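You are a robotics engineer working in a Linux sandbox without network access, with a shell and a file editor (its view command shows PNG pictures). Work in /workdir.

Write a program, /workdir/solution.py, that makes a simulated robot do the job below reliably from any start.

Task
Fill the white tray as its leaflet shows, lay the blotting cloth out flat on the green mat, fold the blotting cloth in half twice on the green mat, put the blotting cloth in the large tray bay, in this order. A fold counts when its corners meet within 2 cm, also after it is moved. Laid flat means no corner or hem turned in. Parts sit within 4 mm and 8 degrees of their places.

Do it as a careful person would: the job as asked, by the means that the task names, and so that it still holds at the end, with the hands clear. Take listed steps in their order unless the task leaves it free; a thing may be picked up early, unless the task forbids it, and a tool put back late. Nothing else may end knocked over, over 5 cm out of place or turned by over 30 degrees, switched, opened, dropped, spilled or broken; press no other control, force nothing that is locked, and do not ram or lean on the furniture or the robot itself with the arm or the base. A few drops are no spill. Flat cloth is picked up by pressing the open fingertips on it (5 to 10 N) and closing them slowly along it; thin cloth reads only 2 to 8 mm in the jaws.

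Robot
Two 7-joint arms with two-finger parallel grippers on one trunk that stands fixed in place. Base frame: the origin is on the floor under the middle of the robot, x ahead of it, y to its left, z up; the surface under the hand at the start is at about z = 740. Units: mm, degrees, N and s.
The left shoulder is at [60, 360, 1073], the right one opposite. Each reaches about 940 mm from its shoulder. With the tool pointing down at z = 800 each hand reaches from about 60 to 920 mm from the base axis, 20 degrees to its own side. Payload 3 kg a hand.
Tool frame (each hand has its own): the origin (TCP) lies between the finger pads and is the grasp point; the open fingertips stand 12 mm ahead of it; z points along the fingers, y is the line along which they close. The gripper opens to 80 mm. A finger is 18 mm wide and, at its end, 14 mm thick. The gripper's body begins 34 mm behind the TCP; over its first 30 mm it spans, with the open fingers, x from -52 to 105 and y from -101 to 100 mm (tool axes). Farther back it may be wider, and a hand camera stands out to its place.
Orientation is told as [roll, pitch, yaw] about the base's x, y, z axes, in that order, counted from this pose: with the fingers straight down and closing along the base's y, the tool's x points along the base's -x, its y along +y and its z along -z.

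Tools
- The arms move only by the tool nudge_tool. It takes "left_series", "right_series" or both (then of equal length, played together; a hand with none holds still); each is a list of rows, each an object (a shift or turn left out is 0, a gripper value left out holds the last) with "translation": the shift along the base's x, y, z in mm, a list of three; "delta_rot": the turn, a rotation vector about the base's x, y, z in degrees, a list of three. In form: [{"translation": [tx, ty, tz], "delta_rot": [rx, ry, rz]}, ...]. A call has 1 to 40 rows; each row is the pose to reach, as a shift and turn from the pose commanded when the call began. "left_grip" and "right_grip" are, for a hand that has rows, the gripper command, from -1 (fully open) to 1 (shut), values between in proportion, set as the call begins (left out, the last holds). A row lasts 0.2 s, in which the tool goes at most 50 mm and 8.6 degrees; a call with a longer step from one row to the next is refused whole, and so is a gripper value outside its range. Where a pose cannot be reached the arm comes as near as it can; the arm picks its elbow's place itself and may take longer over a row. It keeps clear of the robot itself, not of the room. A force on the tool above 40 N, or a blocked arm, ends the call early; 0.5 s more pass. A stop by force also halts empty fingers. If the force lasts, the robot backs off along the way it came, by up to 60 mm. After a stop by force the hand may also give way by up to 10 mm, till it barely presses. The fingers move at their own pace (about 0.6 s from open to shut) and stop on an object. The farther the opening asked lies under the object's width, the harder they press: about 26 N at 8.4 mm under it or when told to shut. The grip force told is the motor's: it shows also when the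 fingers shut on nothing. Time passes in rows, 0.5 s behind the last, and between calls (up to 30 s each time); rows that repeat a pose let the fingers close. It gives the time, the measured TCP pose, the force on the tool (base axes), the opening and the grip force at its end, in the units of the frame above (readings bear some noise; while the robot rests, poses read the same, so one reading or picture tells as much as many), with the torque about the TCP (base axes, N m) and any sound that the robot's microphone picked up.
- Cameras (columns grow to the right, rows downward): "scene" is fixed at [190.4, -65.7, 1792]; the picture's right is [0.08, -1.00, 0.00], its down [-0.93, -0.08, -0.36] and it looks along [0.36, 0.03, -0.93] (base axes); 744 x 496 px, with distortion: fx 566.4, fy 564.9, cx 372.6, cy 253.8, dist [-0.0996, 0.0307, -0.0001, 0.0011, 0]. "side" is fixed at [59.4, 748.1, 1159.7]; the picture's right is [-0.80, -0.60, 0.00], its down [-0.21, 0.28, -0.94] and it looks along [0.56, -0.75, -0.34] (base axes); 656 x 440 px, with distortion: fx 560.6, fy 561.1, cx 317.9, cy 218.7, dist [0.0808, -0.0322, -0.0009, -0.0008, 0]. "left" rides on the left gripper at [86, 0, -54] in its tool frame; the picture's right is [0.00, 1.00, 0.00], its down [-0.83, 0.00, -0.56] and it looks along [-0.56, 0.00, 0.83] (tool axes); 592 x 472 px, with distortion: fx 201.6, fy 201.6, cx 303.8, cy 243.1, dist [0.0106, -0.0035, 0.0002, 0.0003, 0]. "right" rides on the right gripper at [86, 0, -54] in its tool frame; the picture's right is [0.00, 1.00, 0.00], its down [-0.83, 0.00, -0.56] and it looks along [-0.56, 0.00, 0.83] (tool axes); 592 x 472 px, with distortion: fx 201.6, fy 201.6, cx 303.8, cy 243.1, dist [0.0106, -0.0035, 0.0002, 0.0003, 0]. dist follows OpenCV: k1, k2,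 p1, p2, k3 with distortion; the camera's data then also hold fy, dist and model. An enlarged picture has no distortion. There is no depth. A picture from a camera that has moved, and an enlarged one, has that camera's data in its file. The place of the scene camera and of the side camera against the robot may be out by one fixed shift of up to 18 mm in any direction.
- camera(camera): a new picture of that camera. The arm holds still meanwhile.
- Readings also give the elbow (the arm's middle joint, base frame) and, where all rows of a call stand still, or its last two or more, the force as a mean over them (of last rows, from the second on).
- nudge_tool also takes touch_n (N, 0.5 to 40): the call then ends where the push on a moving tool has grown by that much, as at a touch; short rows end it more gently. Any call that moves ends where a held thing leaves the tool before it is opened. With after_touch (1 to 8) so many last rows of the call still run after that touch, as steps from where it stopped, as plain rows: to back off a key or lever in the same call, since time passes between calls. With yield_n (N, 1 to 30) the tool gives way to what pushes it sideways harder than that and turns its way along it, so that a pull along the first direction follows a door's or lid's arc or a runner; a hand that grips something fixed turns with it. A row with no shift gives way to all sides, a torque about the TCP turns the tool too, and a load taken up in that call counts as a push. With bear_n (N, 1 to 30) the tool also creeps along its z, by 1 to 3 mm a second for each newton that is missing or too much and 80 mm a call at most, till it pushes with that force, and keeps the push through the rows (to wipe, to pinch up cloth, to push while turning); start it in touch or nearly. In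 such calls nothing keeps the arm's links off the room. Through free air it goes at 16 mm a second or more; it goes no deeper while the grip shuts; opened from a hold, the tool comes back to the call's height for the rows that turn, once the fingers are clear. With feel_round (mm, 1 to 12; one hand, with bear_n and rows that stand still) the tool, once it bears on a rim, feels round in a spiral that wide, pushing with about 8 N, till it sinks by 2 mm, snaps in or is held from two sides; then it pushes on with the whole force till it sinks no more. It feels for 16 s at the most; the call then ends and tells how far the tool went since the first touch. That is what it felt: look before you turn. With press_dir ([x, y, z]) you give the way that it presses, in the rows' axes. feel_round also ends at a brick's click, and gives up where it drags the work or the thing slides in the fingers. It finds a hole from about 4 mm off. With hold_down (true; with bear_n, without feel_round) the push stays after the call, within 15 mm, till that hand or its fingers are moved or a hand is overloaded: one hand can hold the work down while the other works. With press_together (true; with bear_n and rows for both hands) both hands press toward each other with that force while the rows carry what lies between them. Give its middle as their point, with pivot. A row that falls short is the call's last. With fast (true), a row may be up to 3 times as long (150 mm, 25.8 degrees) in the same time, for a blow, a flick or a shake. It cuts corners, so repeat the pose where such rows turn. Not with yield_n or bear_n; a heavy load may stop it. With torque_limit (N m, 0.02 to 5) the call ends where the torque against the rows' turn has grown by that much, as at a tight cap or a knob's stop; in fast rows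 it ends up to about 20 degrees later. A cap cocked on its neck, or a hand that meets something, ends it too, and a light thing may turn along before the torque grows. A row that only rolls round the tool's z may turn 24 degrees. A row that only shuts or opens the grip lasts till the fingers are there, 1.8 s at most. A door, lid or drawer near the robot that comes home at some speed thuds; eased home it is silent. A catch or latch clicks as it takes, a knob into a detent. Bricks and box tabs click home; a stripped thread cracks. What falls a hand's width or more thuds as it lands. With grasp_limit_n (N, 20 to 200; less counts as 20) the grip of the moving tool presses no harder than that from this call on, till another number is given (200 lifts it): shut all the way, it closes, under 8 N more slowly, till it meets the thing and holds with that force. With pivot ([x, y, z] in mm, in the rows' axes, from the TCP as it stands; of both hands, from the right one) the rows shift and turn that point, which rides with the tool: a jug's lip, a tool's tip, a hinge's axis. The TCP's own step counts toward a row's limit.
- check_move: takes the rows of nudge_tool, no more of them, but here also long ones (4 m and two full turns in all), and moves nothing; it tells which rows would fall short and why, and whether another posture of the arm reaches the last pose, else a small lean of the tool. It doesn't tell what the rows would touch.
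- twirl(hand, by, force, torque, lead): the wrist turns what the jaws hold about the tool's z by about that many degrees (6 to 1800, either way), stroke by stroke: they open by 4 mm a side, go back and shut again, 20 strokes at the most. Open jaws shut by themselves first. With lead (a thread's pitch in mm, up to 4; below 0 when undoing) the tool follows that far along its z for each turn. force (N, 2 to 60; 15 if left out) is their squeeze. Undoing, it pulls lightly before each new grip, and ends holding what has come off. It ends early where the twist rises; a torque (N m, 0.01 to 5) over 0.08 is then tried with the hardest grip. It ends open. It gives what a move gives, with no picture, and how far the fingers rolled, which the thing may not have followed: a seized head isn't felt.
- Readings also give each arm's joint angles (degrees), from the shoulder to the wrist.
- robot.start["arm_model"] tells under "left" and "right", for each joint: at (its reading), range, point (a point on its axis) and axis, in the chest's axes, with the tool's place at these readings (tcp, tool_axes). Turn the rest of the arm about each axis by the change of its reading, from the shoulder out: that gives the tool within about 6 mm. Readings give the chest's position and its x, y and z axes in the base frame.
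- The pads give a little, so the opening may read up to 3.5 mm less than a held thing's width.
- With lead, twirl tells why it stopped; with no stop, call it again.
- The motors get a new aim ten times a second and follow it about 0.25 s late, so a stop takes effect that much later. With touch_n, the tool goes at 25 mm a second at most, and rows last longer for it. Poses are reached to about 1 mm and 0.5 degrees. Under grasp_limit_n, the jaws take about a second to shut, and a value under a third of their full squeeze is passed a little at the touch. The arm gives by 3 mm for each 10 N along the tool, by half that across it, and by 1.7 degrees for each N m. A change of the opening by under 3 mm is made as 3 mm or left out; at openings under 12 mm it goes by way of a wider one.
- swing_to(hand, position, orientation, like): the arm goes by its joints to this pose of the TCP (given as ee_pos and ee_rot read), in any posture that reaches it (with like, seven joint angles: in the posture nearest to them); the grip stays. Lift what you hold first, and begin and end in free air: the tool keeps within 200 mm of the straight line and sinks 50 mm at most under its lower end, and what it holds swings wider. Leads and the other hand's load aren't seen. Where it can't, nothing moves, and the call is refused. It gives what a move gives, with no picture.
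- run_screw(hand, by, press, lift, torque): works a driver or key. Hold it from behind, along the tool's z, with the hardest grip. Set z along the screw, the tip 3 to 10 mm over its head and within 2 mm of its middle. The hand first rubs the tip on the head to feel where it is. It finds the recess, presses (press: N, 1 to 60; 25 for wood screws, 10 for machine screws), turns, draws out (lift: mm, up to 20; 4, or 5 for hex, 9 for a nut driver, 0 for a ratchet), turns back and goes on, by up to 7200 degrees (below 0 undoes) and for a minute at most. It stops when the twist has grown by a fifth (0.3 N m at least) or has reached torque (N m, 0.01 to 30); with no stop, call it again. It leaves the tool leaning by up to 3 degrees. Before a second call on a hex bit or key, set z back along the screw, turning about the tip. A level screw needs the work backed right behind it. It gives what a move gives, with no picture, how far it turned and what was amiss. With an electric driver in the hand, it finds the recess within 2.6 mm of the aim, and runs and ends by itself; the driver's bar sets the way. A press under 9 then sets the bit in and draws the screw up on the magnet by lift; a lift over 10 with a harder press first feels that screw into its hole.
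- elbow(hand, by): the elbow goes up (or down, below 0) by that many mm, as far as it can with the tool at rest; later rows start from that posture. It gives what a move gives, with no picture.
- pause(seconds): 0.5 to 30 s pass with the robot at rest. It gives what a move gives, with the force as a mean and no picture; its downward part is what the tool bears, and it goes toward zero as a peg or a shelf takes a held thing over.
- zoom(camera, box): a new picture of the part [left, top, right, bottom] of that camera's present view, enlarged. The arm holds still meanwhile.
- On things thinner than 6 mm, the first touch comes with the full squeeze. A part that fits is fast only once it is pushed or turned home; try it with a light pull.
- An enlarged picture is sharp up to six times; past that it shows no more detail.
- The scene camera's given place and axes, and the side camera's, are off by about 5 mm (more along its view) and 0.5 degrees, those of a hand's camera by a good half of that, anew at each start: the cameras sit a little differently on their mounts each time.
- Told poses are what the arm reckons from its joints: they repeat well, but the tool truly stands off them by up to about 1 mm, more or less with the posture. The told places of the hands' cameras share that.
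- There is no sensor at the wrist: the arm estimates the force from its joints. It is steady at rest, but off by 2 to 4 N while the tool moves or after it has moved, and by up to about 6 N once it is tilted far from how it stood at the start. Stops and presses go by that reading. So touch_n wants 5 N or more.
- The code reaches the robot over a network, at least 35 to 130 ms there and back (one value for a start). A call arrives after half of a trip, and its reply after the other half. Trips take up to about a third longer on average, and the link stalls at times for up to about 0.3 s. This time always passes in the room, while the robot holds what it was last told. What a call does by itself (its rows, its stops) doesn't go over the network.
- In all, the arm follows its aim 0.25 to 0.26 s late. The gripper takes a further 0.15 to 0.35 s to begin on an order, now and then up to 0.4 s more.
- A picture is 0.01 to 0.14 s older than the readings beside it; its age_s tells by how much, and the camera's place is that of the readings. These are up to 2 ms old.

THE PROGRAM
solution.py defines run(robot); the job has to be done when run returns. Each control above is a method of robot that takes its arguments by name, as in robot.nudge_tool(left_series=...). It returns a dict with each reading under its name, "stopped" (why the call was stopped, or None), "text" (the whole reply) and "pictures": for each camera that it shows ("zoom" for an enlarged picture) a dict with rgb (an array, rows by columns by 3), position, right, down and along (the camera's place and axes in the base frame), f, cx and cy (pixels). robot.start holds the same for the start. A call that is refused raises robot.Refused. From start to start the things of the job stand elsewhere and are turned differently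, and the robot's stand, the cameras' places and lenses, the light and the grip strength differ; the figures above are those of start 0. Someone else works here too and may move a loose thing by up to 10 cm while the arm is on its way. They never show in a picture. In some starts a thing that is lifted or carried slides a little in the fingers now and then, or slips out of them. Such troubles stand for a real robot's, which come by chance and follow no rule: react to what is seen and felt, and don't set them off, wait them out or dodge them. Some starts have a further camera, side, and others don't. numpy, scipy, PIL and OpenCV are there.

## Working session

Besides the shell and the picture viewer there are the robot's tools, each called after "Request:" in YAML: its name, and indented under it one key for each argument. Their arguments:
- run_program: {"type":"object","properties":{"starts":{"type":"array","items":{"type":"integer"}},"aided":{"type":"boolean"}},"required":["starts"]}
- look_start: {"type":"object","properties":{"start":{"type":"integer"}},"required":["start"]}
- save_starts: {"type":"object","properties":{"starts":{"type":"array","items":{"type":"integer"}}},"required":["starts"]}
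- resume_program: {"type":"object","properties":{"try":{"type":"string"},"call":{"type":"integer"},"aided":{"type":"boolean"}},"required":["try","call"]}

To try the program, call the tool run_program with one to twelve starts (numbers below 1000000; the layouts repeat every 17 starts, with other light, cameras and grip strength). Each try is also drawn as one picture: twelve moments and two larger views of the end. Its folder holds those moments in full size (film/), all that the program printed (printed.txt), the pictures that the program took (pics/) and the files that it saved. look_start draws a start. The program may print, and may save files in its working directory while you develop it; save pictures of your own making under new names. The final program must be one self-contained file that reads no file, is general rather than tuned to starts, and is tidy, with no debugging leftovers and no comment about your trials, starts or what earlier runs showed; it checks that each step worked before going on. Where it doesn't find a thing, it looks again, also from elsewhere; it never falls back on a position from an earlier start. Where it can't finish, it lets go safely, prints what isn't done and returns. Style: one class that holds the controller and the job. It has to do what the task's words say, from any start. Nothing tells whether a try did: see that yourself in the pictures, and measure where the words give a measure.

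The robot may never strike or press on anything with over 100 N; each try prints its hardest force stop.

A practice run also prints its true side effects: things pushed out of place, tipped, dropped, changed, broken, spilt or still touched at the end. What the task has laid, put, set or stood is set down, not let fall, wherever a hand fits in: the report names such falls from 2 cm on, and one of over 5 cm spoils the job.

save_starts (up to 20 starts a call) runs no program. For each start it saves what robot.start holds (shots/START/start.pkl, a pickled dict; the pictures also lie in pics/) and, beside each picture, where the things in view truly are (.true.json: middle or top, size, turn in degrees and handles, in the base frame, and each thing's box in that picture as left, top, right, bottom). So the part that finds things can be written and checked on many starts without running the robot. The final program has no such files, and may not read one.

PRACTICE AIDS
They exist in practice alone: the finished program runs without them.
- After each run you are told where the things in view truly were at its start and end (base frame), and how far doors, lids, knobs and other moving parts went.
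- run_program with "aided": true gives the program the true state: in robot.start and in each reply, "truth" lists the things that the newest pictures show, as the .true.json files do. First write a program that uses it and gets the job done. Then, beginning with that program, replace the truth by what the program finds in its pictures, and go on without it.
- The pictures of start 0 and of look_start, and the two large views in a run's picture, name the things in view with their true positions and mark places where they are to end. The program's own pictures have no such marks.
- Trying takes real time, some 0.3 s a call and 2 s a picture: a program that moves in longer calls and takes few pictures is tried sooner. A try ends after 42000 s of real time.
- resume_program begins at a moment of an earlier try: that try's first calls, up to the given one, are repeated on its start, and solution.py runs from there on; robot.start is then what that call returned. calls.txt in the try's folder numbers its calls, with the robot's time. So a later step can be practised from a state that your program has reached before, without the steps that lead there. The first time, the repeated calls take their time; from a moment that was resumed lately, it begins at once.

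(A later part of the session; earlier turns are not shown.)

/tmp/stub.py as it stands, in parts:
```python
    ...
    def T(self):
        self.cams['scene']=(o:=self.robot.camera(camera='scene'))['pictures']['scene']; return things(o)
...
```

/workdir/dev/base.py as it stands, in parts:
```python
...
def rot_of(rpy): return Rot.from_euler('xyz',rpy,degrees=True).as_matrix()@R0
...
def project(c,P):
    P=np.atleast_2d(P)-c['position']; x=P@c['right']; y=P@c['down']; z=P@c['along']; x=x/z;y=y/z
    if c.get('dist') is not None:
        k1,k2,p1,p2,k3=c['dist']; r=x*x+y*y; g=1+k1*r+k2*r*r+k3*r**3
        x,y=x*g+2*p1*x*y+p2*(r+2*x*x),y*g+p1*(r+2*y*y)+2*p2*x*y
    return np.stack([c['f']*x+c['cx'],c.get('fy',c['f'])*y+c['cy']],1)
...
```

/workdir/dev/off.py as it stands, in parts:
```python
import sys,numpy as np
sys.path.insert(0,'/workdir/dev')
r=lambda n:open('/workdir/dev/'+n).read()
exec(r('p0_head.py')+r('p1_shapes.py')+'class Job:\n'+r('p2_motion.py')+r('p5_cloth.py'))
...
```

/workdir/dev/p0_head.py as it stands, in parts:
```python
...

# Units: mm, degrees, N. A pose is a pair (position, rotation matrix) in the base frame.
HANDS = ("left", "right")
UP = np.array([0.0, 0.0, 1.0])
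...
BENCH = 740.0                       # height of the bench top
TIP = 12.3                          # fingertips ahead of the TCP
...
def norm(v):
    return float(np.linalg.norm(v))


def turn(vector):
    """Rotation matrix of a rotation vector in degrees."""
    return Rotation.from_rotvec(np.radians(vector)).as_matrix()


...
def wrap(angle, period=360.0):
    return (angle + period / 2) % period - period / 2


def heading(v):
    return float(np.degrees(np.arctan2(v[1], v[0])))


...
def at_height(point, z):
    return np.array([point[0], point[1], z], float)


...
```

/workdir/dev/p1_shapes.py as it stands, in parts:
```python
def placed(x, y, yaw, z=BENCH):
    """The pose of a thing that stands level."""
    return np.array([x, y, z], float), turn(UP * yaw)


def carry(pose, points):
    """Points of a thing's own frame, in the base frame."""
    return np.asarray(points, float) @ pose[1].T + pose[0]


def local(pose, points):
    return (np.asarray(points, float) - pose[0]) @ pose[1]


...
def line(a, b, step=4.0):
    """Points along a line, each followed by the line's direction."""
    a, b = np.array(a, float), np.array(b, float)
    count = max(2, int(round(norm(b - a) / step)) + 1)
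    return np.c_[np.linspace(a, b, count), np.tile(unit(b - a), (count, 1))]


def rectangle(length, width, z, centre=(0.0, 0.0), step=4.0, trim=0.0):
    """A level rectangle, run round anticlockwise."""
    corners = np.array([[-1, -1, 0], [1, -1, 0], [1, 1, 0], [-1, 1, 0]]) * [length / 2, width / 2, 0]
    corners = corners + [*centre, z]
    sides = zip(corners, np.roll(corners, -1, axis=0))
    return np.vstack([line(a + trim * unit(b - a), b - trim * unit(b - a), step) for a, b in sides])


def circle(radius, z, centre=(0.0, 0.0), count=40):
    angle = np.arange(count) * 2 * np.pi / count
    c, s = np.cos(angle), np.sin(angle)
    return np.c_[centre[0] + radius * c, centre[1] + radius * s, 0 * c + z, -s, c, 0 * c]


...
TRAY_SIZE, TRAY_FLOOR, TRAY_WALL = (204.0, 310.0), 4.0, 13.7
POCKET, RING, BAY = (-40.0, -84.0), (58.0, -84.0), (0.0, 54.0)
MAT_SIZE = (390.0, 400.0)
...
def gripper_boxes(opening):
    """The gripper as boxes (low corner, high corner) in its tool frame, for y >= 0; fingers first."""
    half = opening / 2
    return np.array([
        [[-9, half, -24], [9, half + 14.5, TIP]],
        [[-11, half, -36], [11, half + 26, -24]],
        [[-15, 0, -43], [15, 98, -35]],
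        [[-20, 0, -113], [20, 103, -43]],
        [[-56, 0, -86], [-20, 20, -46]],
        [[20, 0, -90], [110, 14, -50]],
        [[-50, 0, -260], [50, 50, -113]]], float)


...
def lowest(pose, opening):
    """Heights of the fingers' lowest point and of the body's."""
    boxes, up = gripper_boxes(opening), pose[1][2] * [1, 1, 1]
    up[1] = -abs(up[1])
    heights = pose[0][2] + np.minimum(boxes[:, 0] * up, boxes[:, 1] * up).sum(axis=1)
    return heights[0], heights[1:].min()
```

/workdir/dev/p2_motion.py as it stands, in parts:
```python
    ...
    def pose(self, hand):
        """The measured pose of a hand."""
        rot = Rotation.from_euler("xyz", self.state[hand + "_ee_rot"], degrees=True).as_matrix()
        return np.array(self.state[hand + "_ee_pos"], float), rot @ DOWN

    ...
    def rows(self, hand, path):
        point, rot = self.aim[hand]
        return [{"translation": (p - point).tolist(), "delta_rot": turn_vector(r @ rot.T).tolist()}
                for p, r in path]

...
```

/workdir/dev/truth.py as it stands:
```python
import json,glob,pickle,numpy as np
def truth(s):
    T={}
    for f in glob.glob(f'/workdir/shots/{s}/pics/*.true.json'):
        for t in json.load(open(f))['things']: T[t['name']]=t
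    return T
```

View /tmp/a.png

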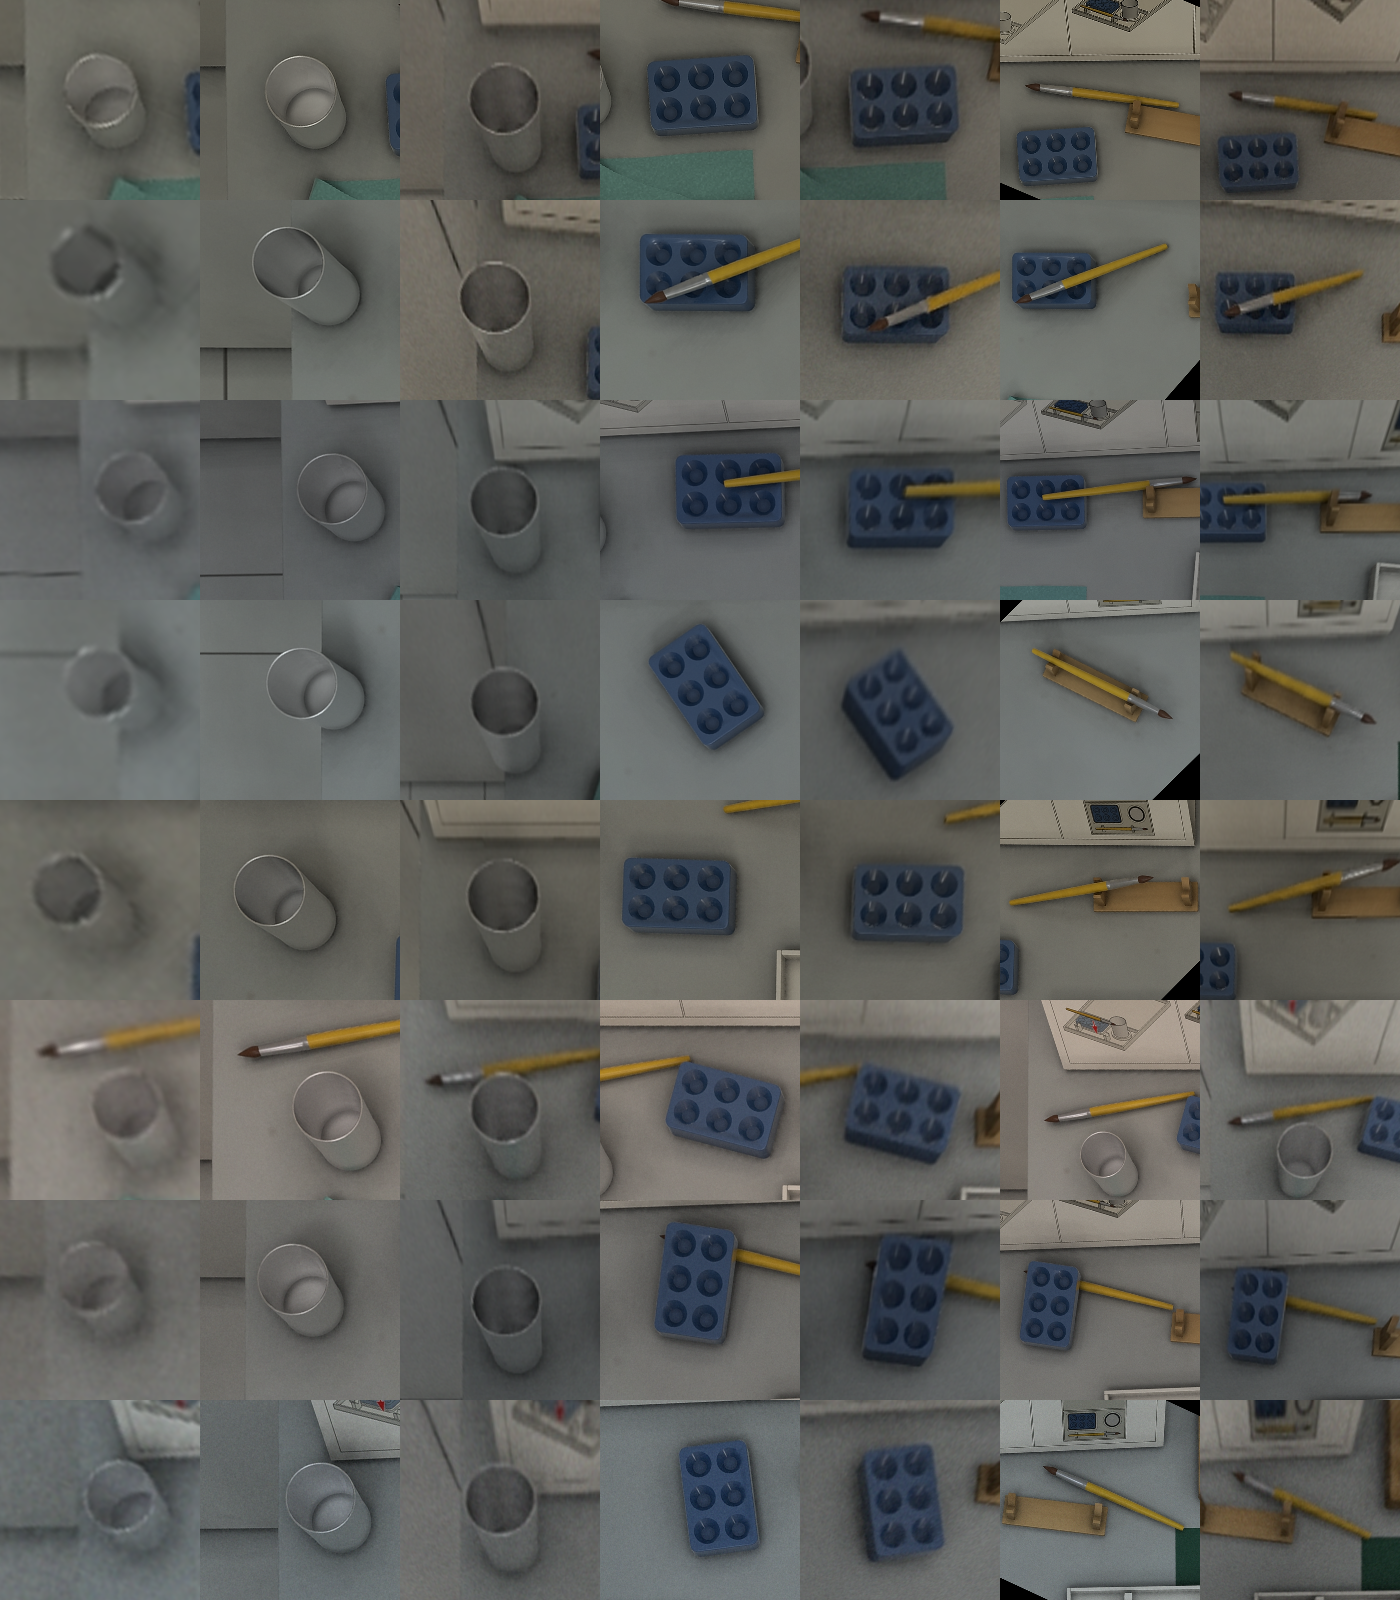

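```bash
cd /workdir
cat > /tmp/v.py <<'E'
import sys,pickle,cv2,numpy as np
sys.path.insert(0,'dev')
from base import *
from truth import truth
exec(open('dev/p0_head.py').read()+open('dev/p1_shapes.py').read())
D=pickle.load(open('runs/005_start8/survey.pkl','rb')); ims=[]
for n in('l0','r1'):
    c=D[n]['pic']; h='left' if n[0]=='l' else 'right'; s=D[n]['state']; P=np.array(s[h+'_ee_pos']),rot_of(s[h+'_ee_rot']); im=c['rgb'][:,:,::-1].copy()
    for lo,hi in gripper_boxes(80)[:3]:
      for sg in(1,-1):
        pts=np.array([[x,y*sg,z] for x in(lo[0],hi[0]) for y in(lo[1],hi[1]) for z in(lo[2],hi[2])])
        cv2.polylines(im,[cv2.convexHull(project(c,carry(P,pts)).astype('i4'))],True,(0,0,255))
    ims.append(im); print(P[0],s[h+'_ee_rot'])
cv2.imwrite('/tmp/a.png',np.hstack(ims))
print(D['z_cup']['pic']['along'],D['scene']['pic']['along'],D['z_cup']['pic']['cx'])
print([(truth(s)['green mat']['yaw']) for s in range(17)])
print([k for k in truth(3) if 'leaf' in k or 'card' in k or 'sheet' in k],[truth(3)[k] for k in truth(3) if 'leaf' in k][:1])
E
python3 /tmp/v.py
```

```text
[500.7  70.9 979.6] [0.0, 0.1, 0.1]
[ 555.2 -155.2  980.6] [0.0, -0.2, 90.0]
[ 0.182   0.1836 -0.966 ] [ 0.182   0.1836 -0.966 ] 510.7
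[-90.0, -90.0, -90.0, -90.0, -90.0, -90.0, -90.0, -90.0, -90.0, -90.0, -90.0, -90.0, -90.0, -90.0, -90.0, -90.0, -90.0]
['build-up tray leaflet'] [{'name': 'build-up tray leaflet', 'centre': [865.0, 75.0, 873.0], 'size': [420.0, 193.0, 265.0], 'yaw': -96.0, 'tilt': 0, 'foot_top_z': [740.0, 1005.0], 'box': [141, 282, 365, 432]}]
```

View /tmp/a.png

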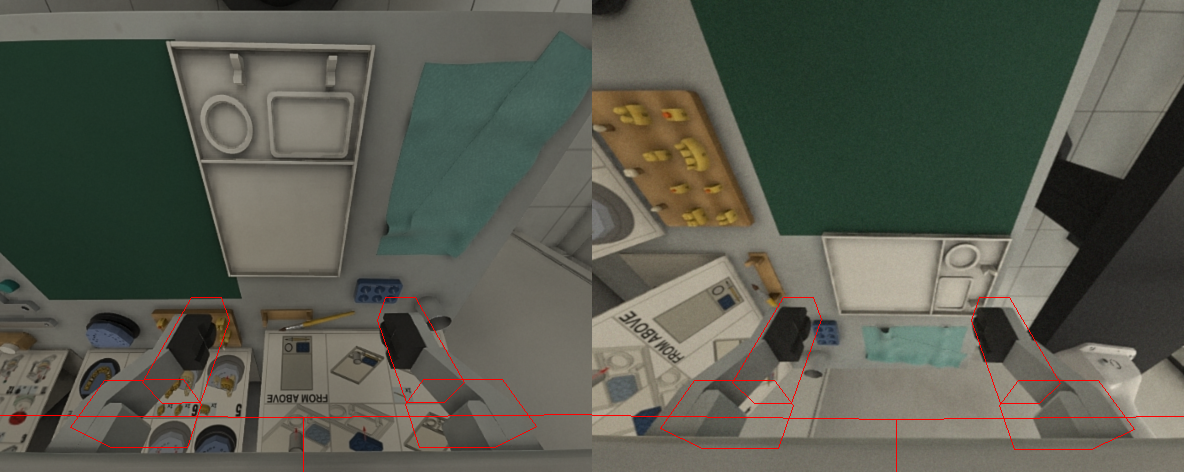

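```bash
cd /workdir && python3 - <<'E'
import re
s=open('dev/p1_shapes.py').read()
s=s.replace("""        [[-9, half, -24], [9, half + 14.5, TIP]],
""","""        [[-9, half, -8], [9, half + 14.5, TIP]],
        [[-10, half, -24], [10, half + 21, -8]],
""")
s=s.replace('''    boxes, up = gripper_boxes(opening), pose[1][2] * [1, 1, 1]
''','''    boxes, up = gripper_boxes(opening), pose[1][2].copy()
''')
s=s.replace("return heights[0], heights[1:].min()","return heights[0], heights[2:].min()")
s=s.rstrip()+"\n\n\n"
open('dev/p1_shapes.py','w').write(s)
E
cat > dev/p3_vision.py <<'E'
def flipped(edges):
    return edges * [1, 1, 1, -1, -1, -1]


def brush_side(side):
    """One flank of the brush's yellow handle, which thickens toward the tip (+x)."""
    s = np.arange(-82.0, 29.0, 3.0)
    radius = np.interp(s, [-85, -60, -30, 0, 31], [2.6, 3.3, 3.95, 4.5, 4.5])
    return np.c_[s, side * radius, 0 * s, 0 * s - side, 0 * s, 0 * s]


# What each thing looks like: a shade (see below), the height of its chief edges, and its edges,
# each running with the brighter side on its left.
LOOKS = {
    "mat": ("grey", 0.0, flipped(rectangle(*MAT_SIZE, 0, step=8, trim=10))),
    "tray": ("grey", TRAY_WALL, np.vstack([
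        rectangle(204, 310, TRAY_WALL, trim=6), flipped(rectangle(196, 302, TRAY_WALL, trim=6)),
        line((-92, -47, 13.5), (92, -47, 13.5)), line((92, -43, 13.5), (-92, -43, 13.5)),
        rectangle(98, 68, 8.5, POCKET, 6, 10), circle(30, 10.5, RING, 30)])),
    "plate": ("blue", 15.0, rectangle(85, 55, 15, step=2, trim=7)),
    "cup": ("metal", 50.0, np.vstack([flipped(circle(23.8, 50, count=60)), circle(25.2, 50, count=30)])),
    "brush": ("yellow", 8.0, np.vstack([
        brush_side(1), brush_side(-1),
        line((-85, 1.2, 0), (-85, -1.2, 0), 0.5), line((31, -2.5, 0), (31, 2.5, 0), 1)])),
    "rest": ("brown", 7.0, rectangle(115, 32, 6, step=3, trim=4)),
    "leaflet": ("grey", 0.0, np.vstack([
        line((0, 205, 1), (0, -205, 1)),
        line((3, -210, 5), (20, -210, 35), 2), line((20, 210, 35), (3, 210, 5), 2)])),
}


def shade(view, name):
    """A picture in which one kind of surface is bright; colours count with the bench as (1, 1, 1)."""
    if name not in view:
        r, g, b = np.moveaxis(view["rgb"] / view["white"], 2, 0)
        level = (r + g + b) / 3 + 0.08
        image = {
            "grey": lambda: np.log(level),
            "metal": lambda: np.log(level.clip(0, 1.25)),
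            "blue": lambda: ((b - np.maximum(r, g)) / level * 1.6).clip(0, 0.7),
            "yellow": lambda: ((g - b) / level - 0.25).clip(0, 0.7),
            "brown": lambda: ((r - b) / level).clip(0, 0.6),
            "teal": lambda: np.minimum((g - r) / level * 2.6, (g - 0.5) * 2.2).clip(0, 1),
        }[name]()
        image = cv2.GaussianBlur(image.astype(np.float32), (0, 0), 0.7)
        image[view["hidden"]] = np.nan
        view[name] = image
    return view[name]


def corrected(view, error):
    """The view with its camera shifted and turned on its mount."""
    place, axes = view["told"]
    mount = view["mount"]
    return dict(view, place=place + mount @ error[:3], axes=turn(mount @ error[3:]) @ axes)


def project(view, points):
    """Pixels (column, row) of points in the base frame."""
    x, y, z = np.moveaxis((points - view["place"]) @ view["axes"], -1, 0)
    x, y = x / np.maximum(z, 1), y / np.maximum(z, 1)
    k1, k2, p1, p2, k3 = view["lens"]
    r = np.minimum(x * x + y * y, 4)
    gain = 1 + k1 * r + k2 * r ** 2 + k3 * r ** 3
    bent = [x * gain + 2 * p1 * x * y + p2 * (r + 2 * x * x), y * gain + p1 * (r + 2 * y * y) + 2 * p2 * x * y]
    return np.stack(bent, -1) * view["focal"] + view["centre"]


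def pixel_size(view, point):
    return max(20.0, float((point - view["place"]) @ view["axes"][:, 2])) / view["focal"][0]


def sample(image, pixels):
    pixels = pixels.astype(np.float32)
    return cv2.remap(image, pixels[..., 0], pixels[..., 1], cv2.INTER_LINEAR, borderValue=np.nan)


def top_view(view, name, middle, half, cell):
    """A shade as seen from straight above on the middle's level, and the point that each cell shows."""
    steps = [np.arange(-int(h / cell), int(h / cell) + 1) * cell for h in np.broadcast_to(half, 2)]
    grid = middle + np.stack(np.meshgrid(*steps, 0.0, indexing="ij"), -1)[:, :, 0]
    image, blur = shade(view, name), 0.4 * cell / pixel_size(view, middle)
    if blur > 0.6:
        image = cv2.GaussianBlur(image, (0, 0), blur)
    return sample(image, project(view, grid)), grid


def search(view, thing, middle, half, yaws, allowed=None):
    """The level pose near the middle at which a thing's edges best match the view, and its score."""
    name, height, edges = LOOKS[thing]
    size = np.linalg.norm(edges[:, :2], axis=1).max()
    cell = 1.0 if size < 100 else 2.0
    rim = int(size / cell) + 1
    top, grid = top_view(view, name, at_height(middle, BENCH + height), np.add(half, rim * cell), cell)
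    slope = np.nan_to_num(np.stack(np.gradient(cv2.GaussianBlur(top, (0, 0), 0.8)), -1))
    slope = (slope / (np.linalg.norm(slope, axis=2, keepdims=True) + 0.04)).astype(np.float32)
    grid, best = grid[rim:-rim, rim:-rim], (-1.0, None)
    weight = 1.0 if allowed is None else allowed(grid)
    for yaw in yaws:
        rot, pattern = turn(UP * yaw), np.zeros((2 * rim + 1, 2 * rim + 1, 2), np.float32)
        cells = np.round(edges[:, :3] @ rot.T / cell).astype(int) + rim
        np.add.at(pattern, (cells[:, 0], cells[:, 1]), np.cross(UP, edges[:, 3:] @ rot.T)[:, :2])
        scores = cv2.matchTemplate(slope, pattern, cv2.TM_CCORR) / len(edges) * weight
        peak = np.unravel_index(scores.argmax(), scores.shape)
        if scores[peak] > best[0]:
            best = float(scores[peak]), placed(*grid[peak][:2], yaw, BENCH + height * (thing == "brush"))
    return best


def edges_seen(view, thing, pose):
    """A thing's edges in its own frame; a block shows its foot on the sides that face the camera."""
    edges = LOOKS[thing][2].copy()
    if thing in ("plate", "rest"):
        facing = (np.cross(edges[:, 3:], UP) * (local(pose, view["place"]) - edges[:, :3])).sum(axis=1) > 0
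        edges[facing, 2] = max(0.0, BENCH + 8.5 - pose[0][2]) if pose[0][2] > BENCH + 2 else 0.0
    return edges


def edge_hits(view, thing, pose, reach):
    """Where the edges really lie in the picture: their points, pixels and normals, and the share seen."""
    edges = edges_seen(view, thing, pose)
    pixels = project(view, carry(pose, edges[:, :3]))
    along = project(view, carry(pose, edges[:, :3] + edges[:, 3:] / 2)) - pixels
    along /= np.linalg.norm(along, axis=1, keepdims=True) + 1e-9
    normals = along[:, ::-1] * [1, -1]
    count = int(2 * np.clip(reach / pixel_size(view, pose[0]), 1.5, 60)) + 3
    steps = np.arange(-count, count + 1) / 2
    across = pixels[:, None] + steps[:, None] * normals[:, None]
    profile = sum(sample(shade(view, LOOKS[thing][0]), across + k * along[:, None]) for k in (-1, 0, 1)) / 3
    rise = profile[:, 4:] - profile[:, :-4]
    visible = np.isfinite(rise).all(axis=1)
    rise = np.nan_to_num(rise)
    peak = rise.argmax(axis=1)
    before, top, after = (rise[np.arange(len(rise)), (peak + k).clip(0, rise.shape[1] - 1)] for k in (-1, 0, 1))
    offset = steps[2 + peak] + (0.25 * (before - after) / np.minimum(before - 2 * top + after, -1e-6)).clip(-1, 1)
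    good = visible & (top > 0.03) & (peak > 0) & (peak < rise.shape[1] - 1)
    return edges[good, :3], (pixels + offset[:, None] * normals)[good], normals[good], visible.mean()


def misfit(view, pose, hits):
    points, pixels, normals, _ = hits
    return ((project(view, carry(pose, points)) - pixels) * normals).sum(axis=1)


def agreement(view, thing, pose):
    """The share of a thing's visible edges that the view bears out."""
    hits = edge_hits(view, thing, pose, 3.0)
    close = np.abs(misfit(view, pose, hits)) < max(0.9, 0.8 / pixel_size(view, pose[0]))
    return close.sum() / (len(LOOKS[thing][2]) * max(hits[3], 0.4))


def nudged(pose, by):
    """A pose shifted by x, y, z, then pitched and yawed."""
    return pose[0] + by[:3], turn(UP * by[4]) @ pose[1] @ turn([0, by[3], 0])


def fit(views, thing, pose, reaches=(5.0, 2.5, 1.5), lift=1e-3):
    """Fit a thing's pose to its edges in the views; lift is how freely it may rise and pitch."""
    spread, by = np.array([10, 10, lift, lift / 2, 10.0]), np.zeros(5)
    for reach in reaches:
        hits = [edge_hits(view, thing, nudged(pose, by), reach) for view in views]
        scales = [max(0.6, reach / 5 / pixel_size(view, pose[0])) for view in views]
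        by = spread * least_squares(
            lambda x: np.concatenate([x] + [misfit(view, nudged(pose, x * spread), hit) / scale
                                            for view, hit, scale in zip(views, hits, scales)]),
            by / spread, loss="cauchy", max_nfev=20).x
    return nudged(pose, by)


E
cat > dev/offv.py <<'E'
import sys,pickle,time,numpy as np
sys.path.insert(0,'/workdir/dev')
r=lambda n:open('/workdir/dev/'+n).read()
exec(r('p0_head.py')+r('p1_shapes.py')+r('p3_vision.py'))
from truth import truth
from base import rot_of
NAMES={'tray':'build-up tray','plate':'welled mixing plate','cup':'rinsing cup','brush':'build-up brush','rest':'wooden brush rest','leaflet':'build-up tray leaflet'}
SURVEY=(1,2,3,5,6,7,8,9,10,13,15,16)
def mkview(d,hand=None,white=(1,1,1)):
    c=d['pic']; axes=np.c_[c['right'],c['down'],c['along']]
    v=dict(rgb=c['rgb'].astype('f4'),told=(np.array(c['position']),axes),mount=np.eye(3),lens=c.get('dist') if c.get('dist') is not None else np.zeros(5),
      focal=np.array([c['f'],c.get('fy') or c['f']]),centre=np.array([c['cx'],c['cy']]),white=np.array(white),hidden=np.zeros(c['rgb'].shape[:2],bool),camera=hand or 'scene')
    v=corrected(v,np.zeros(6))
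    if hand:
        s=d['state']; P=np.array(s[hand+'_ee_pos']),rot_of(s[hand+'_ee_rot']); v['mount']=P[1]; m=np.zeros(c['rgb'].shape[:2],'u1')
        B=gripper_boxes(s[hand+'_width'])
        for sg in(1,-1):
            pts=np.array([[x,y*sg,z] for lo,hi in B[:3] for x in(lo[0],hi[0]) for y in(lo[1],hi[1]) for z in(lo[2],hi[2])])
            cv2.fillConvexPoly(m,cv2.convexHull(project(v,carry(P,pts)).astype('i4')),1)
        m[425:]=1; v['hidden']=m>0
    return v
def draw(v,items,name='rgb'):
    im=v['rgb'][:,:,::-1].astype('u1').copy()
    for t,p in items:
        for u in project(v,carry(p,edges_seen(v,t,p)[:,:3])): cv2.circle(im,tuple((u.clip(-2000,2000)*16).astype(int).tolist()),10,(0,0,255),-1,cv2.LINE_AA,4)
    return im
E
cat > /tmp/t1.py <<'E'
exec(open('dev/offv.py').read())
from multiprocessing import Pool
cv2.setNumThreads(1)
def one(s):
    D=pickle.load(open(f'runs/005_start{s}/survey.pkl','rb')); T=truth(s); v=mkview(D['scene'],white=(110,110,110)); t0=time.time()
    sc,mat=search(v,'mat',np.array([550,-200,0.]),(250,500),range(-2,3)); mat=fit([v],'mat',mat,(12,5,3))
    sc2,tray=search(v,'tray',np.array([550,100,0.]),(250,450),range(0,360,3)); tray=fit([v],'tray',tray)
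    return f"{s} mat {sc:.2f} {(mat[0]-T['green mat']['top']).round()[:2]} {agreement(v,'mat',mat):.2f} tray {sc2:.2f} {(tray[0]-T['build-up tray']['centre']).round()[:2]} {wrap(heading(tray[1][:,0])-T['build-up tray']['yaw']):.1f} {agreement(v,'tray',tray):.2f} {time.time()-t0:.1f}s"
print('\n'.join(Pool(4).map(one,SURVEY)))
E
nproc; python3 /tmp/t1.py
```

```text
2
1 mat 0.72 [ 9. -8.] 0.50 tray 0.54 [ 7. -5.] 0.6 0.87 3.2s
2 mat 0.71 [17. -6.] 0.51 tray 0.47 [21. -2.] -0.1 0.61 3.2s
3 mat 0.70 [17. -7.] 0.50 tray 0.23 [20.  3.] 0.7 0.48 3.1s
5 mat 0.63 [ 15. -33.] 0.53 tray 0.31 [ 13. -26.] 0.2 0.68 3.0s
6 mat 0.67 [  4. -17.] 0.81 tray 0.36 [  3. -17.] -0.1 0.95 3.0s
7 mat 0.70 [ 8. -7.] 0.84 tray 0.30 [ 9. -2.] 0.6 0.56 3.1s
8 mat 0.85 [ 2. 16.] 0.92 tray 0.33 [ 2. 21.] 0.2 0.63 2.9s
9 mat 0.72 [ 7. -5.] 0.60 tray 0.35 [7. 0.] -0.2 0.58 2.9s
10 mat 0.83 [ -2. -17.] 1.00 tray 0.29 [ -3. -17.] -0.4 0.88 3.3s
13 mat 0.72 [-7.  3.] 0.85 tray 0.25 [-6.  5.] 0.2 0.75 3.3s
15 mat 0.73 [10. -2.] 0.65 tray 0.39 [12.  3.] 0.3 0.72 3.3s
16 mat 0.67 [  6. -21.] 0.68 tray 0.32 [  5. -16.] -0.1 0.88 3.2s
```

```bash
cd /workdir && cat >> dev/p3_vision.py <<'E'
def fit_cameras(views, poses, errors):
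    """Fit the cameras' errors and the things' poses together, so that all views agree."""
    cameras, things = list(errors), list(poses)
    spread = np.concatenate([[15] * 3 + [0.6] * 3 if c == "scene" else [3] * 3 + [0.35] * 3 for c in cameras]
                            + [[20, 20, 1e-3, 1e-3, 3]] * len(things))
    x = np.concatenate([errors[c] for c in cameras] + [np.zeros(5)] * len(things)) / spread

    def unpack(x):
        found = dict(zip(cameras, (x * spread)[:6 * len(cameras)].reshape(-1, 6)))
        moves = (x * spread)[6 * len(cameras):].reshape(-1, 5)
        return found, {thing: nudged(poses[thing], by) for thing, by in zip(things, moves)}

    def pairs(x):
        found, moved = unpack(x)
        for view in views:
            view = corrected(view, found[view["camera"]])
            yield from ((view, thing, pose) for thing, pose in moved.items())

    for reach in (12.0, 7.0, 4.0, 2.5, 1.5, 1.5):
        hits = [edge_hits(*pair, reach) for pair in pairs(x)]
        x = least_squares(
            lambda x: np.concatenate([x] + [
                misfit(view, pose, hit) / max(0.7, reach / 4 / pixel_size(view, pose[0]))
                for (view, _, pose), hit in zip(pairs(x), hits)]),
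            x, loss="cauchy", max_nfev=12).x
    return unpack(x)


E
cat > /tmp/t1.py <<'E'
exec(open('dev/offv.py').read())
from multiprocessing import Pool
cv2.setNumThreads(1)
USE=sys.argv[1].split(',')
def one(s):
    D=pickle.load(open(f'runs/005_start{s}/survey.pkl','rb')); T=truth(s); W=(110,110,110); v=mkview(D['scene'],white=W); t0=time.time()
    sc,mat=search(v,'mat',np.array([550,-200,0.]),(250,500),range(-2,3)); mat=fit([v],'mat',mat,(12,5,3))
    sc2,tray=search(v,'tray',np.array([550,100,0.]),(250,450),range(0,360,3)); tray=fit([v],'tray',tray)
    H=[mkview(D[n],{'l':'left','r':'right'}[n[0]],W) for n in USE]
    yaw=heading(tray[1][:,0]); d=search(H[0],'tray',tray[0],60,yaw+np.arange(-2,3))[1][0]-tray[0]
    V=H+[mkview(D[n],None,W) for n in('z_mat','z_tray')]
    err,P=fit_cameras(V,{'mat':(mat[0]+d,mat[1]),'tray':(tray[0]+d,tray[1])},{'scene':np.r_[d,0,0,0],'left':np.zeros(6),'right':np.zeros(6)})
    mat,tray=P['mat'],P['tray']; pickle.dump((err,P),open(f'/tmp/cal{s}_{len(USE)}.pkl','wb'))
    return f"{s} mat {(mat[0]-T['green mat']['top']).round(1)[:2]} {heading(mat[1][:,0]):.2f} tray {(tray[0]-T['build-up tray']['centre']).round(1)[:2]} {wrap(heading(tray[1][:,0])-T['build-up tray']['yaw']):.1f} {[round(float(agreement(corrected(v,err[v['camera']]),'tray',tray)),2) for v in V]} L{err['left'].round(1)} {time.time()-t0:.0f}s"
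print('\n'.join(Pool(2).map(one,SURVEY)))
E
export OMP_NUM_THREADS=1; python3 /tmp/t1.py l0,l1,l2,r0,r1,r2;  python3 /tmp/t1.py l0,l2,r0,r2 | cut -d'[' -f1-3,5
```

```text
1 mat [-0.3 -1.2] 0.02 tray [-0.3 -1.1] 0.0 [1.0, 0.99, 0.98, 0.95, 0.84, 0.83, 1.0, 0.98] L[-0.1  1.   2.3  0.1 -0.2 -0.2] 3s
2 mat [ 0.5 -1. ] -0.13 tray [ 1.3 -0.3] 0.2 [0.9, 0.82, 0.77, 0.91, 0.86, 0.91, 0.95, 0.95] L[-1.9  0.6  2.3  0.1 -0.2  0. ] 3s
3 mat [-0.1 -0.2] -0.08 tray [0.3 0.1] 0.4 [1.0, 1.0, 1.0, 0.97, 0.8, 0.91, 1.0, 1.0] L[ 0.1 -1.2  2.7  0.5 -0.1  0. ] 3s
5 mat [ 0.9 -1.5] 0.08 tray [ 0.7 -0.2] -0.4 [0.97, 0.97, 0.94, 0.87, 0.95, 0.8, 1.0, 1.0] L[-0.8  1.  -3.2 -0.3  0.1 -0.1] 3s
6 mat [-0.3 -0.3] -0.03 tray [ 0.  -0.3] -0.3 [0.98, 0.98, 0.91, 0.96, 0.91, 0.91, 0.99, 0.95] L[ 3.3  1.3 -2.6  0.4  0.2 -0.2] 3s
7 mat [-0.  -0.9] 0.05 tray [ 0.1 -0.6] 0.5 [1.0, 1.0, 0.94, 0.97, 0.86, 0.89, 1.0, 0.99] L[ 2.3  2.3 -2.7  0.1 -0.4 -0.2] 3s
8 mat [1.1 0.6] 0.17 tray [0.2 0.5] 0.4 [0.98, 0.98, 0.9, 0.98, 0.82, 0.75, 1.0, 0.89] L[-1.4  2.9  7.3 -0.3 -0.1 -0.1] 3s
9 mat [0.5 0.6] -0.12 tray [1.  1.4] -0.4 [0.97, 0.93, 0.96, 1.0, 0.87, 0.93, 1.0, 0.99] L[-5.7 -3.   1.6 -0.  -0.4 -0.1] 3s
10 mat [ 0.1 -1.1] 0.04 tray [-0.6 -1.2] -0.4 [0.91, 0.87, 0.91, 0.96, 0.89, 0.95, 0.97, 0.95] L[-4.3  1.3  0.7 -0.1 -0.3 -0.1] 3s
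13 mat [0.5 0.8] 0.19 tray [-0.   0.5] 0.6 [0.97, 0.92, 0.97, 0.88, 0.75, 0.82, 1.0, 0.99] L[ 1.7  0.4 -2.2  0.2 -0.  -0. ] 3s
15 mat [1.5 0. ] 0.32 tray [-0.   0.3] 0.8 [0.99, 0.96, 0.97, 0.99, 0.92, 0.95, 0.97, 0.9] L[ 0.8  2.3 -0.1 -0.3 -0.3 -0.2] 3s
16 mat [2.  0.6] 0.14 tray [ 0.9 -0.2] -0.2 [0.89, 0.93, 0.96, 0.97, 0.97, 1.0, 1.0, 1.0] L[-1.1  0.5  4.6 -0.2 -0.5 -0. ] 3s
1 mat [-0.3 -1.1] -0.00 tray [-0.3 -1. ] -0.0 [-0.4  1.2  2.4  0.1 -0.2 -0.2] 2s
2 mat [ 0.6 -1. ] -0.11 tray [ 1.3 -0.4] 0.3 [-2.2  0.5  1.7  0.1 -0.1 -0. ] 3s
3 mat [-0.2 -0.1] -0.10 tray [0.3 0.3] 0.4 [-0.1 -1.1  2.6  0.5 -0.1  0.1] 3s
5 mat [ 0.8 -1.7] 0.08 tray [ 0.7 -0.3] -0.4 [-0.8  1.1 -3.3 -0.3  0.1 -0. ] 3s
6 mat [-0.2 -0.3] -0.03 tray [ 0.  -0.4] -0.3 [ 3.4  1.3 -2.7  0.4  0.2 -0.2] 3s
7 mat [-0.1 -0.8] -0.01 tray [ 0.1 -0.5] 0.5 [ 2.   2.2 -2.9  0.1 -0.3 -0.2] 2s
8 mat [1.  0.5] 0.17 tray [0.2 0.5] 0.4 [-1.3  3.   7.3 -0.3 -0.1 -0.1] 3s
9 mat [0.6 0.6] -0.09 tray [1.  1.3] -0.4 [-6.  -3.1  1.4 -0.  -0.4 -0.1] 3s
10 mat [ 1.8 -0.7] 1.01 tray [-4.2 -1. ] 0.6 [-0.1  0.1  0.5 -0.1 -0.3 -1.2] 3s
13 mat [0.8 1. ] 0.18 tray [0.1 0.6] 0.6 [ 2.1  0.4 -1.9  0.2 -0.2 -0. ] 3s
15 mat [1.6 0.1] 0.32 tray [-0.   0.4] 0.8 [ 0.8  2.3 -0.  -0.3 -0.3 -0.2] 2s
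16 mat [2.1 0.7] 0.14 tray [ 0.9 -0.3] -0.2 [-1.1  0.3  4.7 -0.2 -0.5 -0. ] 3s
```

```bash
cd /workdir && cat > /tmp/t2.py <<'E'
exec(open('dev/offv.py').read())
np.set_printoptions(precision=2,suppress=True)
for s in SURVEY[::2]:
    D=pickle.load(open(f'runs/005_start{s}/survey.pkl','rb')); T=truth(s); err,P=pickle.load(open(f'/tmp/cal{s}_6.pkl','rb'))
    for n,h in(('scene',None),('l0','left'),('l1','left')):
        v=mkview(D[n],h); v=corrected(v,err[v['camera']])
        col=lambda pts:np.nanmedian(sample(v['rgb'],project(v,pts)[None])[0],axis=0)
        g=rectangle(100,100,4,BAY)[:,:3]; W=col(carry(P['tray'],g))
        c=T['blotting cloth']['centre']; p=T['welled mixing plate']['centre']
        print(s,n,W.round(),'bench',col(carry(P['mat'],line((-150,250,0),(300,330,0))[:,:3]))/W if 0 else col(carry(P['mat'],line((-200,-100,0),(-200,300,0))[:,:3]))/W,'mat',col(carry(P['mat'],circle(50,0)[:,:3]))/W,'cloth',col(circle(40,742,c[:2])[:,:3])/W,'plate',col(circle(20,755,p[:2])[:,:3])/W)
E
python3 /tmp/t2.py
```

```text
1 scene [160. 155. 139.] bench [0.78 0.8  0.81] mat [0.19 0.34 0.28] cloth [0.5  0.72 0.73] plate [0.28 0.38 0.52]
1 l0 [150. 142. 126.] bench [0.8  0.81 0.84] mat [0.21 0.37 0.31] cloth [0.5  0.71 0.72] plate [0.33 0.42 0.59]
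1 l1 [155. 146. 132.] bench [0.84 0.88 0.89] mat [0.21 0.36 0.31] cloth [nan  0.  0.] plate [nan  0.  0.]
3 scene [162. 162. 152.] bench [0.78 0.81 0.82] mat [0.18 0.32 0.26] cloth [0.51 0.74 0.74] plate [0.26 0.34 0.45]
3 l0 [175. 166. 150.] bench [0.79 0.81 0.83] mat [0.19 0.33 0.27] cloth [0.48 0.67 0.67] plate [0.29 0.33 0.39]
3 l1 [165. 157. 142.] bench [0.77 0.8  0.82] mat [0.19 0.33 0.28] cloth [nan  0.  0.] plate [nan  0.  0.]
6 scene [199. 187. 163.] bench [0.8  0.83 0.85] mat [0.21 0.37 0.31] cloth [0.5  0.72 0.72] plate [0.3  0.39 0.55]
6 l0 [181. 167. 144.] bench [0.91 0.93 0.98] mat [0.25 0.42 0.36] cloth [0.59 0.82 0.83] plate [0.36 0.45 0.63]
6 l1 [182. 167. 145.] bench [0.92 0.97 1.  ] mat [0.25 0.42 0.36] cloth [nan  0.  0.] plate [nan  0.  0.]
8 scene [162. 156. 143.] bench [0.81 0.84 0.85] mat [0.2  0.35 0.29] cloth [0.51 0.73 0.74] plate [0.31 0.4  0.54]
8 l0 [127. 122. 108.] bench [0.95 0.85 0.89] mat [0.23 0.41 0.34] cloth [0.53 0.76 0.78] plate [0.34 0.43 0.61]
8 l1 [125. 120. 108.] bench [0.92 0.96 0.99] mat [0.22 0.39 0.33] cloth [nan  0.  0.] plate [0.35 0.46 0.63]
10 scene [205. 191. 176.] bench [0.77 0.79 0.81] mat [0.19 0.33 0.28] cloth [0.5  0.72 0.73] plate [0.27 0.35 0.5 ]
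10 l0 [164. 160. 153.] bench [0.79 0.8  0.82] mat [0.2  0.35 0.29] cloth [0.44 0.62 0.63] plate [0.31 0.39 0.53]
10 l1 [192. 188. 179.] bench [0.79 0.83 0.85] mat [0.21 0.36 0.31] cloth [0.4 0.  0. ] plate [0.29 0.36 0.5 ]
15 scene [164. 157. 150.] bench [0.76 0.79 0.81] mat [0.19 0.34 0.28] cloth [0.51 0.73 0.74] plate [0.29 0.38 0.54]
15 l0 [118. 118. 115.] bench [nan  0.  0.] mat [0.18 0.36 0.3 ] cloth [0.46 0.66 0.67] plate [0.34 0.44 0.61]
15 l1 [137. 137. 135.] bench [0.84 0.88 0.9 ] mat [0.2  0.37 0.31] cloth [nan  0.  0.] plate [0.28 0.03 0.04]/tmp/t2.py:7: RuntimeWarning: All-NaN slice encountered
  col=lambda pts:np.nanmedian(sample(v['rgb'],project(v,pts)[None])[0],axis=0)
```

```bash
cd /workdir && python3 - <<'E'
s=open('dev/p3_vision.py').read()
s=s.replace("np.minimum((g - r) / level * 2.6, (g - 0.5) * 2.2).clip(0, 1)","np.minimum((g - r - (b - g).clip(0)) / level * 3.6, (b - 0.3) / 0.55).clip(0, 1)")
open('dev/p3_vision.py','w').write(s)
E
cat >> dev/offv.py <<'E'
def load(s):
    D=pickle.load(open(f'/workdir/runs/005_start{s}/survey.pkl','rb')); err,P=pickle.load(open(f'/tmp/cal{s}_6.pkl','rb')); V={}; W={}
    for n in ['scene','l0','r0']+list(D):
        v=mkview(D[n],{'l':'left','r':'right'}.get(n[0])); v=corrected(v,err[v['camera']])
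        if v['camera'] not in W: W[v['camera']]=np.median(sample(v['rgb'],project(v,carry(P['tray'],rectangle(100,100,4,BAY)[:,:3]))[None])[0],axis=0)*[.79,.815,.835]
        v['white']=W[v['camera']]; V[n]=v
    return V,P,truth(s)
E
cat > /tmp/t3.py <<'E'
exec(open('dev/offv.py').read())
from multiprocessing import Pool
cv2.setNumThreads(1); np.set_printoptions(precision=1,suppress=True)
def one(s):
    V,P,T=load(s); v=V['z_back']; o=f"{s} px{pixel_size(v,P['mat'][0]):.1f}"; items=[]; t0=time.time()
    mid=carry(P['mat'],[150,500,0])
    for t,yaws in(('leaflet',range(-16,17)),('plate',range(0,180,5)),('cup',[0]),('brush',range(0,180,2)),('rest',range(0,180,4))):
        sc,p=search(v,t,mid+[130*(t=='leaflet'),0,0],(130 if t=='leaflet' else 250,330),yaws); p=fit([v],t,p,lift=8 if t=='brush' and 0 else 1e-3); items.append((t,p))
        e=p[0]-T[NAMES[t]]['centre']; o+=f" |{t[:2]} {sc:.2f} {agreement(v,t,p):.2f} {e[:2].round()}"
    return o+f" {time.time()-t0:.0f}s",cv2.resize(draw(v,items),(480,320))
R=Pool(2).map(one,SURVEY); print('\n'.join(r[0] for r in R))
cv2.imwrite('/tmp/a.png',np.vstack([np.hstack([r[1] for r in R[i:i+4]]) for i in(0,4,8)]))
E
export OMP_NUM_THREADS=1; python3 /tmp/t3.py
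```

```text
multiprocessing.pool.RemoteTraceback: 
"""
Traceback (most recent call last):
  File "/tmp/t3.py", line 9, in one
    e=p[0]-T[NAMES[t]]['centre']; o+=f" |{t[:2]} {sc:.2f} {agreement(v,t,p):.2f} {e[:2].round()}"
           ~^^^^^^^^^^
KeyError: 'build-up tray leaflet'
"""

The above exception was the direct cause of the following exception:

Traceback (most recent call last):
  File "/tmp/t3.py", line 11, in <module>
    R=Pool(2).map(one,SURVEY); print('\n'.join(r[0] for r in R))
KeyError: 'build-up tray leaflet'
```

View /tmp/a.png

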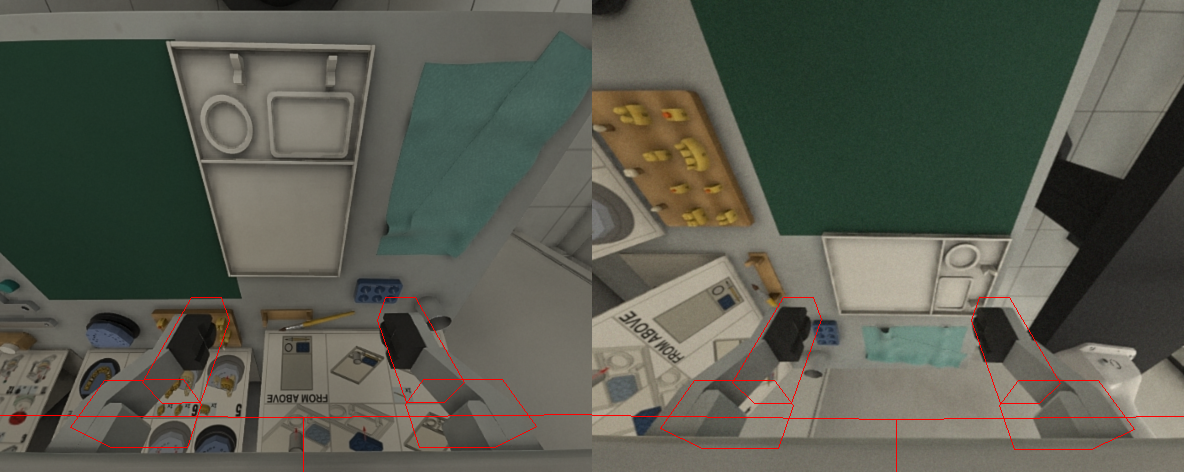

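```bash
cd /workdir && python3 - <<'E'
s=open('dev/offv.py').read()
s=s.replace("    return V,P,truth(s)","""    T=truth(s)
    for d in D.values():
        tr=d['truth']; T.update(tr if isinstance(tr,dict) else {t['name']:t for t in tr})
    return V,P,T""")
open('dev/offv.py','w').write(s)
E
sed -i "s/T\[NAMES\[t\]\]\['centre'\]/T.get(NAMES[t],{'centre':p[0]})['centre']/" /tmp/t3.py
export OMP_NUM_THREADS=1; python3 /tmp/t3.py
```

```text
1 px1.2 |le 0.68 0.87 [-94.  -1.] |pl 0.65 0.97 [-0. -1.] |cu 0.16 0.26 [ 110. -306.] |br 0.64 0.86 [-2. -1.] |re 0.62 0.78 [-0. -2.] 5s
2 px1.1 |le 0.64 0.89 [-92.   3.] |pl 0.64 0.74 [ 2. -2.] |cu 0.39 0.86 [ 2. -2.] |br 0.61 0.62 [ 4. 50.] |re 0.65 0.61 [ 1. -1.] 5s
3 px1.1 |le 0.64 1.00 [-93.  10.] |pl 0.53 0.84 [ 0. -1.] |cu 0.42 0.91 [ 0. -1.] |br 0.68 0.93 [4. 4.] |re 0.68 0.91 [0. 0.] 5s
5 px1.2 |le 0.64 1.00 [-94.  -3.] |pl 0.63 0.58 [-0. -1.] |cu 0.32 0.53 [-111. -327.] |br 0.63 0.71 [-4. 54.] |re 0.65 0.95 [ 1. -0.] 5s
6 px1.2 |le 0.67 0.89 [-94.   0.] |pl 0.65 0.97 [-0. -0.] |cu 0.26 0.83 [-0. -1.] |br 0.66 0.93 [-2.  0.] |re 0.67 0.93 [-1. -0.] 5s
7 px1.2 |le 0.65 1.00 [-95.  -4.] |pl 0.64 0.83 [-0.  0.] |cu 0.32 0.81 [-1. -1.] |br 0.58 0.56 [28. 52.] |re 0.67 0.95 [-0.  0.] 5s
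8 px1.1 |le 0.66 1.00 [-95.   4.] |pl 0.65 0.63 [-1.  0.] |cu 0.45 0.96 [-1.  2.] |br 0.58 0.59 [-6. 61.] |re 0.56 0.73 [-0.  2.] 5s
9 px1.2 |le 0.64 1.00 [-93.   7.] |pl 0.66 0.53 [2. 0.] |cu 0.15 0.29 [ 118. -330.] |br 0.66 1.00 [-1.  1.] |re 0.67 0.85 [1. 1.] 5s
10 px1.1 |le 0.67 1.00 [-94.   1.] |pl 0.64 0.74 [-0. -1.] |cu 0.34 0.88 [-1. -0.] |br 0.63 0.98 [-3. -1.] |re 0.64 0.62 [-0. -0.] 5s
13 px1.2 |le 0.62 0.87 [-96.   5.] |pl 0.66 0.51 [-1.  1.] |cu 0.32 0.91 [-2.  1.] |br 0.67 1.00 [-1.  2.] |re 0.69 1.00 [-1.  2.] 5s
15 px1.2 |le 0.65 0.87 [-95.  -2.] |pl 0.67 0.56 [2. 1.] |cu 0.32 0.53 [-103. -411.] |br 0.58 0.87 [-2.  2.] |re 0.67 0.89 [-0.  0.] 5s
16 px1.2 |le 0.64 0.87 [-93.  -3.] |pl 0.67 0.59 [1. 1.] |cu 0.33 0.52 [-177. -350.] |br 0.67 0.94 [0. 2.] |re 0.68 0.95 [1. 0.] 5s
```

```bash
cd /workdir && cat > /tmp/t4.py <<'E'
exec(open('dev/offv.py').read())
np.set_printoptions(precision=1,suppress=True); rows=[]
for s in (5,9,13):
    V,P,T=load(s); ims=[]
    for n,t in(('z_plate','plate'),('l_cup','plate'),('z_cup','cup'),('l_cup','cup')):
        v=V[n]; tt=T[NAMES[t]]; p=placed(*tt['centre'][:2],tt['yaw']); p=fit([v],t,p); c=project(v,p[0]+UP*10); r=60/pixel_size(v,p[0])
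        M=np.array([[150/r,0,150-c[0]*150/r],[0,150/r,150-c[1]*150/r]]); a=cv2.warpAffine(v['rgb'][:,:,::-1].clip(0,255).astype('u1'),M,(300,300),flags=cv2.INTER_CUBIC); a=cv2.convertScaleAbs(a,alpha=1.5)
        sh=np.nan_to_num(shade(v,LOOKS[t][0])); b=cv2.warpAffine((sh*300+(180 if t=='cup' else 0)).clip(0,255).astype('u1'),M,(300,300),flags=cv2.INTER_CUBIC); b=cv2.cvtColor(b,8)
        for u in project(v,carry(p,edges_seen(v,t,p)[:,:3]))[::2]: cv2.circle(b,tuple(((M@[*u,1])*16).astype(int).tolist()),12,(0,0,255),-1,cv2.LINE_AA,4)
        ims+=[a,b] if t=='plate' else [b]; print(s,n,t,round(agreement(v,t,p),2),(p[0]-tt['centre'])[:2],end='; ')
    rows.append(np.hstack(ims)); print()
cv2.imwrite('/tmp/a.png',np.vstack(rows))
E
python3 /tmp/t4.py
```

```text
5 z_plate plate 0.81 [-0.8 -1.4]; 5 l_cup plate 0.82 [ 1.  -2.9]; 5 z_cup cup 0.94 [-0.4 -1.3]; 5 l_cup cup 0.67 [1.2 0.2]; 
9 z_plate plate 0.58 [1.  0.2]; 9 l_cup plate 0.97 [1.5 1.5]; 9 z_cup cup 0.82 [ 0.6 -0.3]; 9 l_cup cup 0.67 [-0.1  1.6]; 
13 z_plate plate 0.95 [-1.   1.2]; 13 l_cup plate 0.82 [0.3 0.2]; 13 z_cup cup 0.97 [-1.5  1. ]; 13 l_cup cup 0.69 [-0.8 -0.6]; 
```

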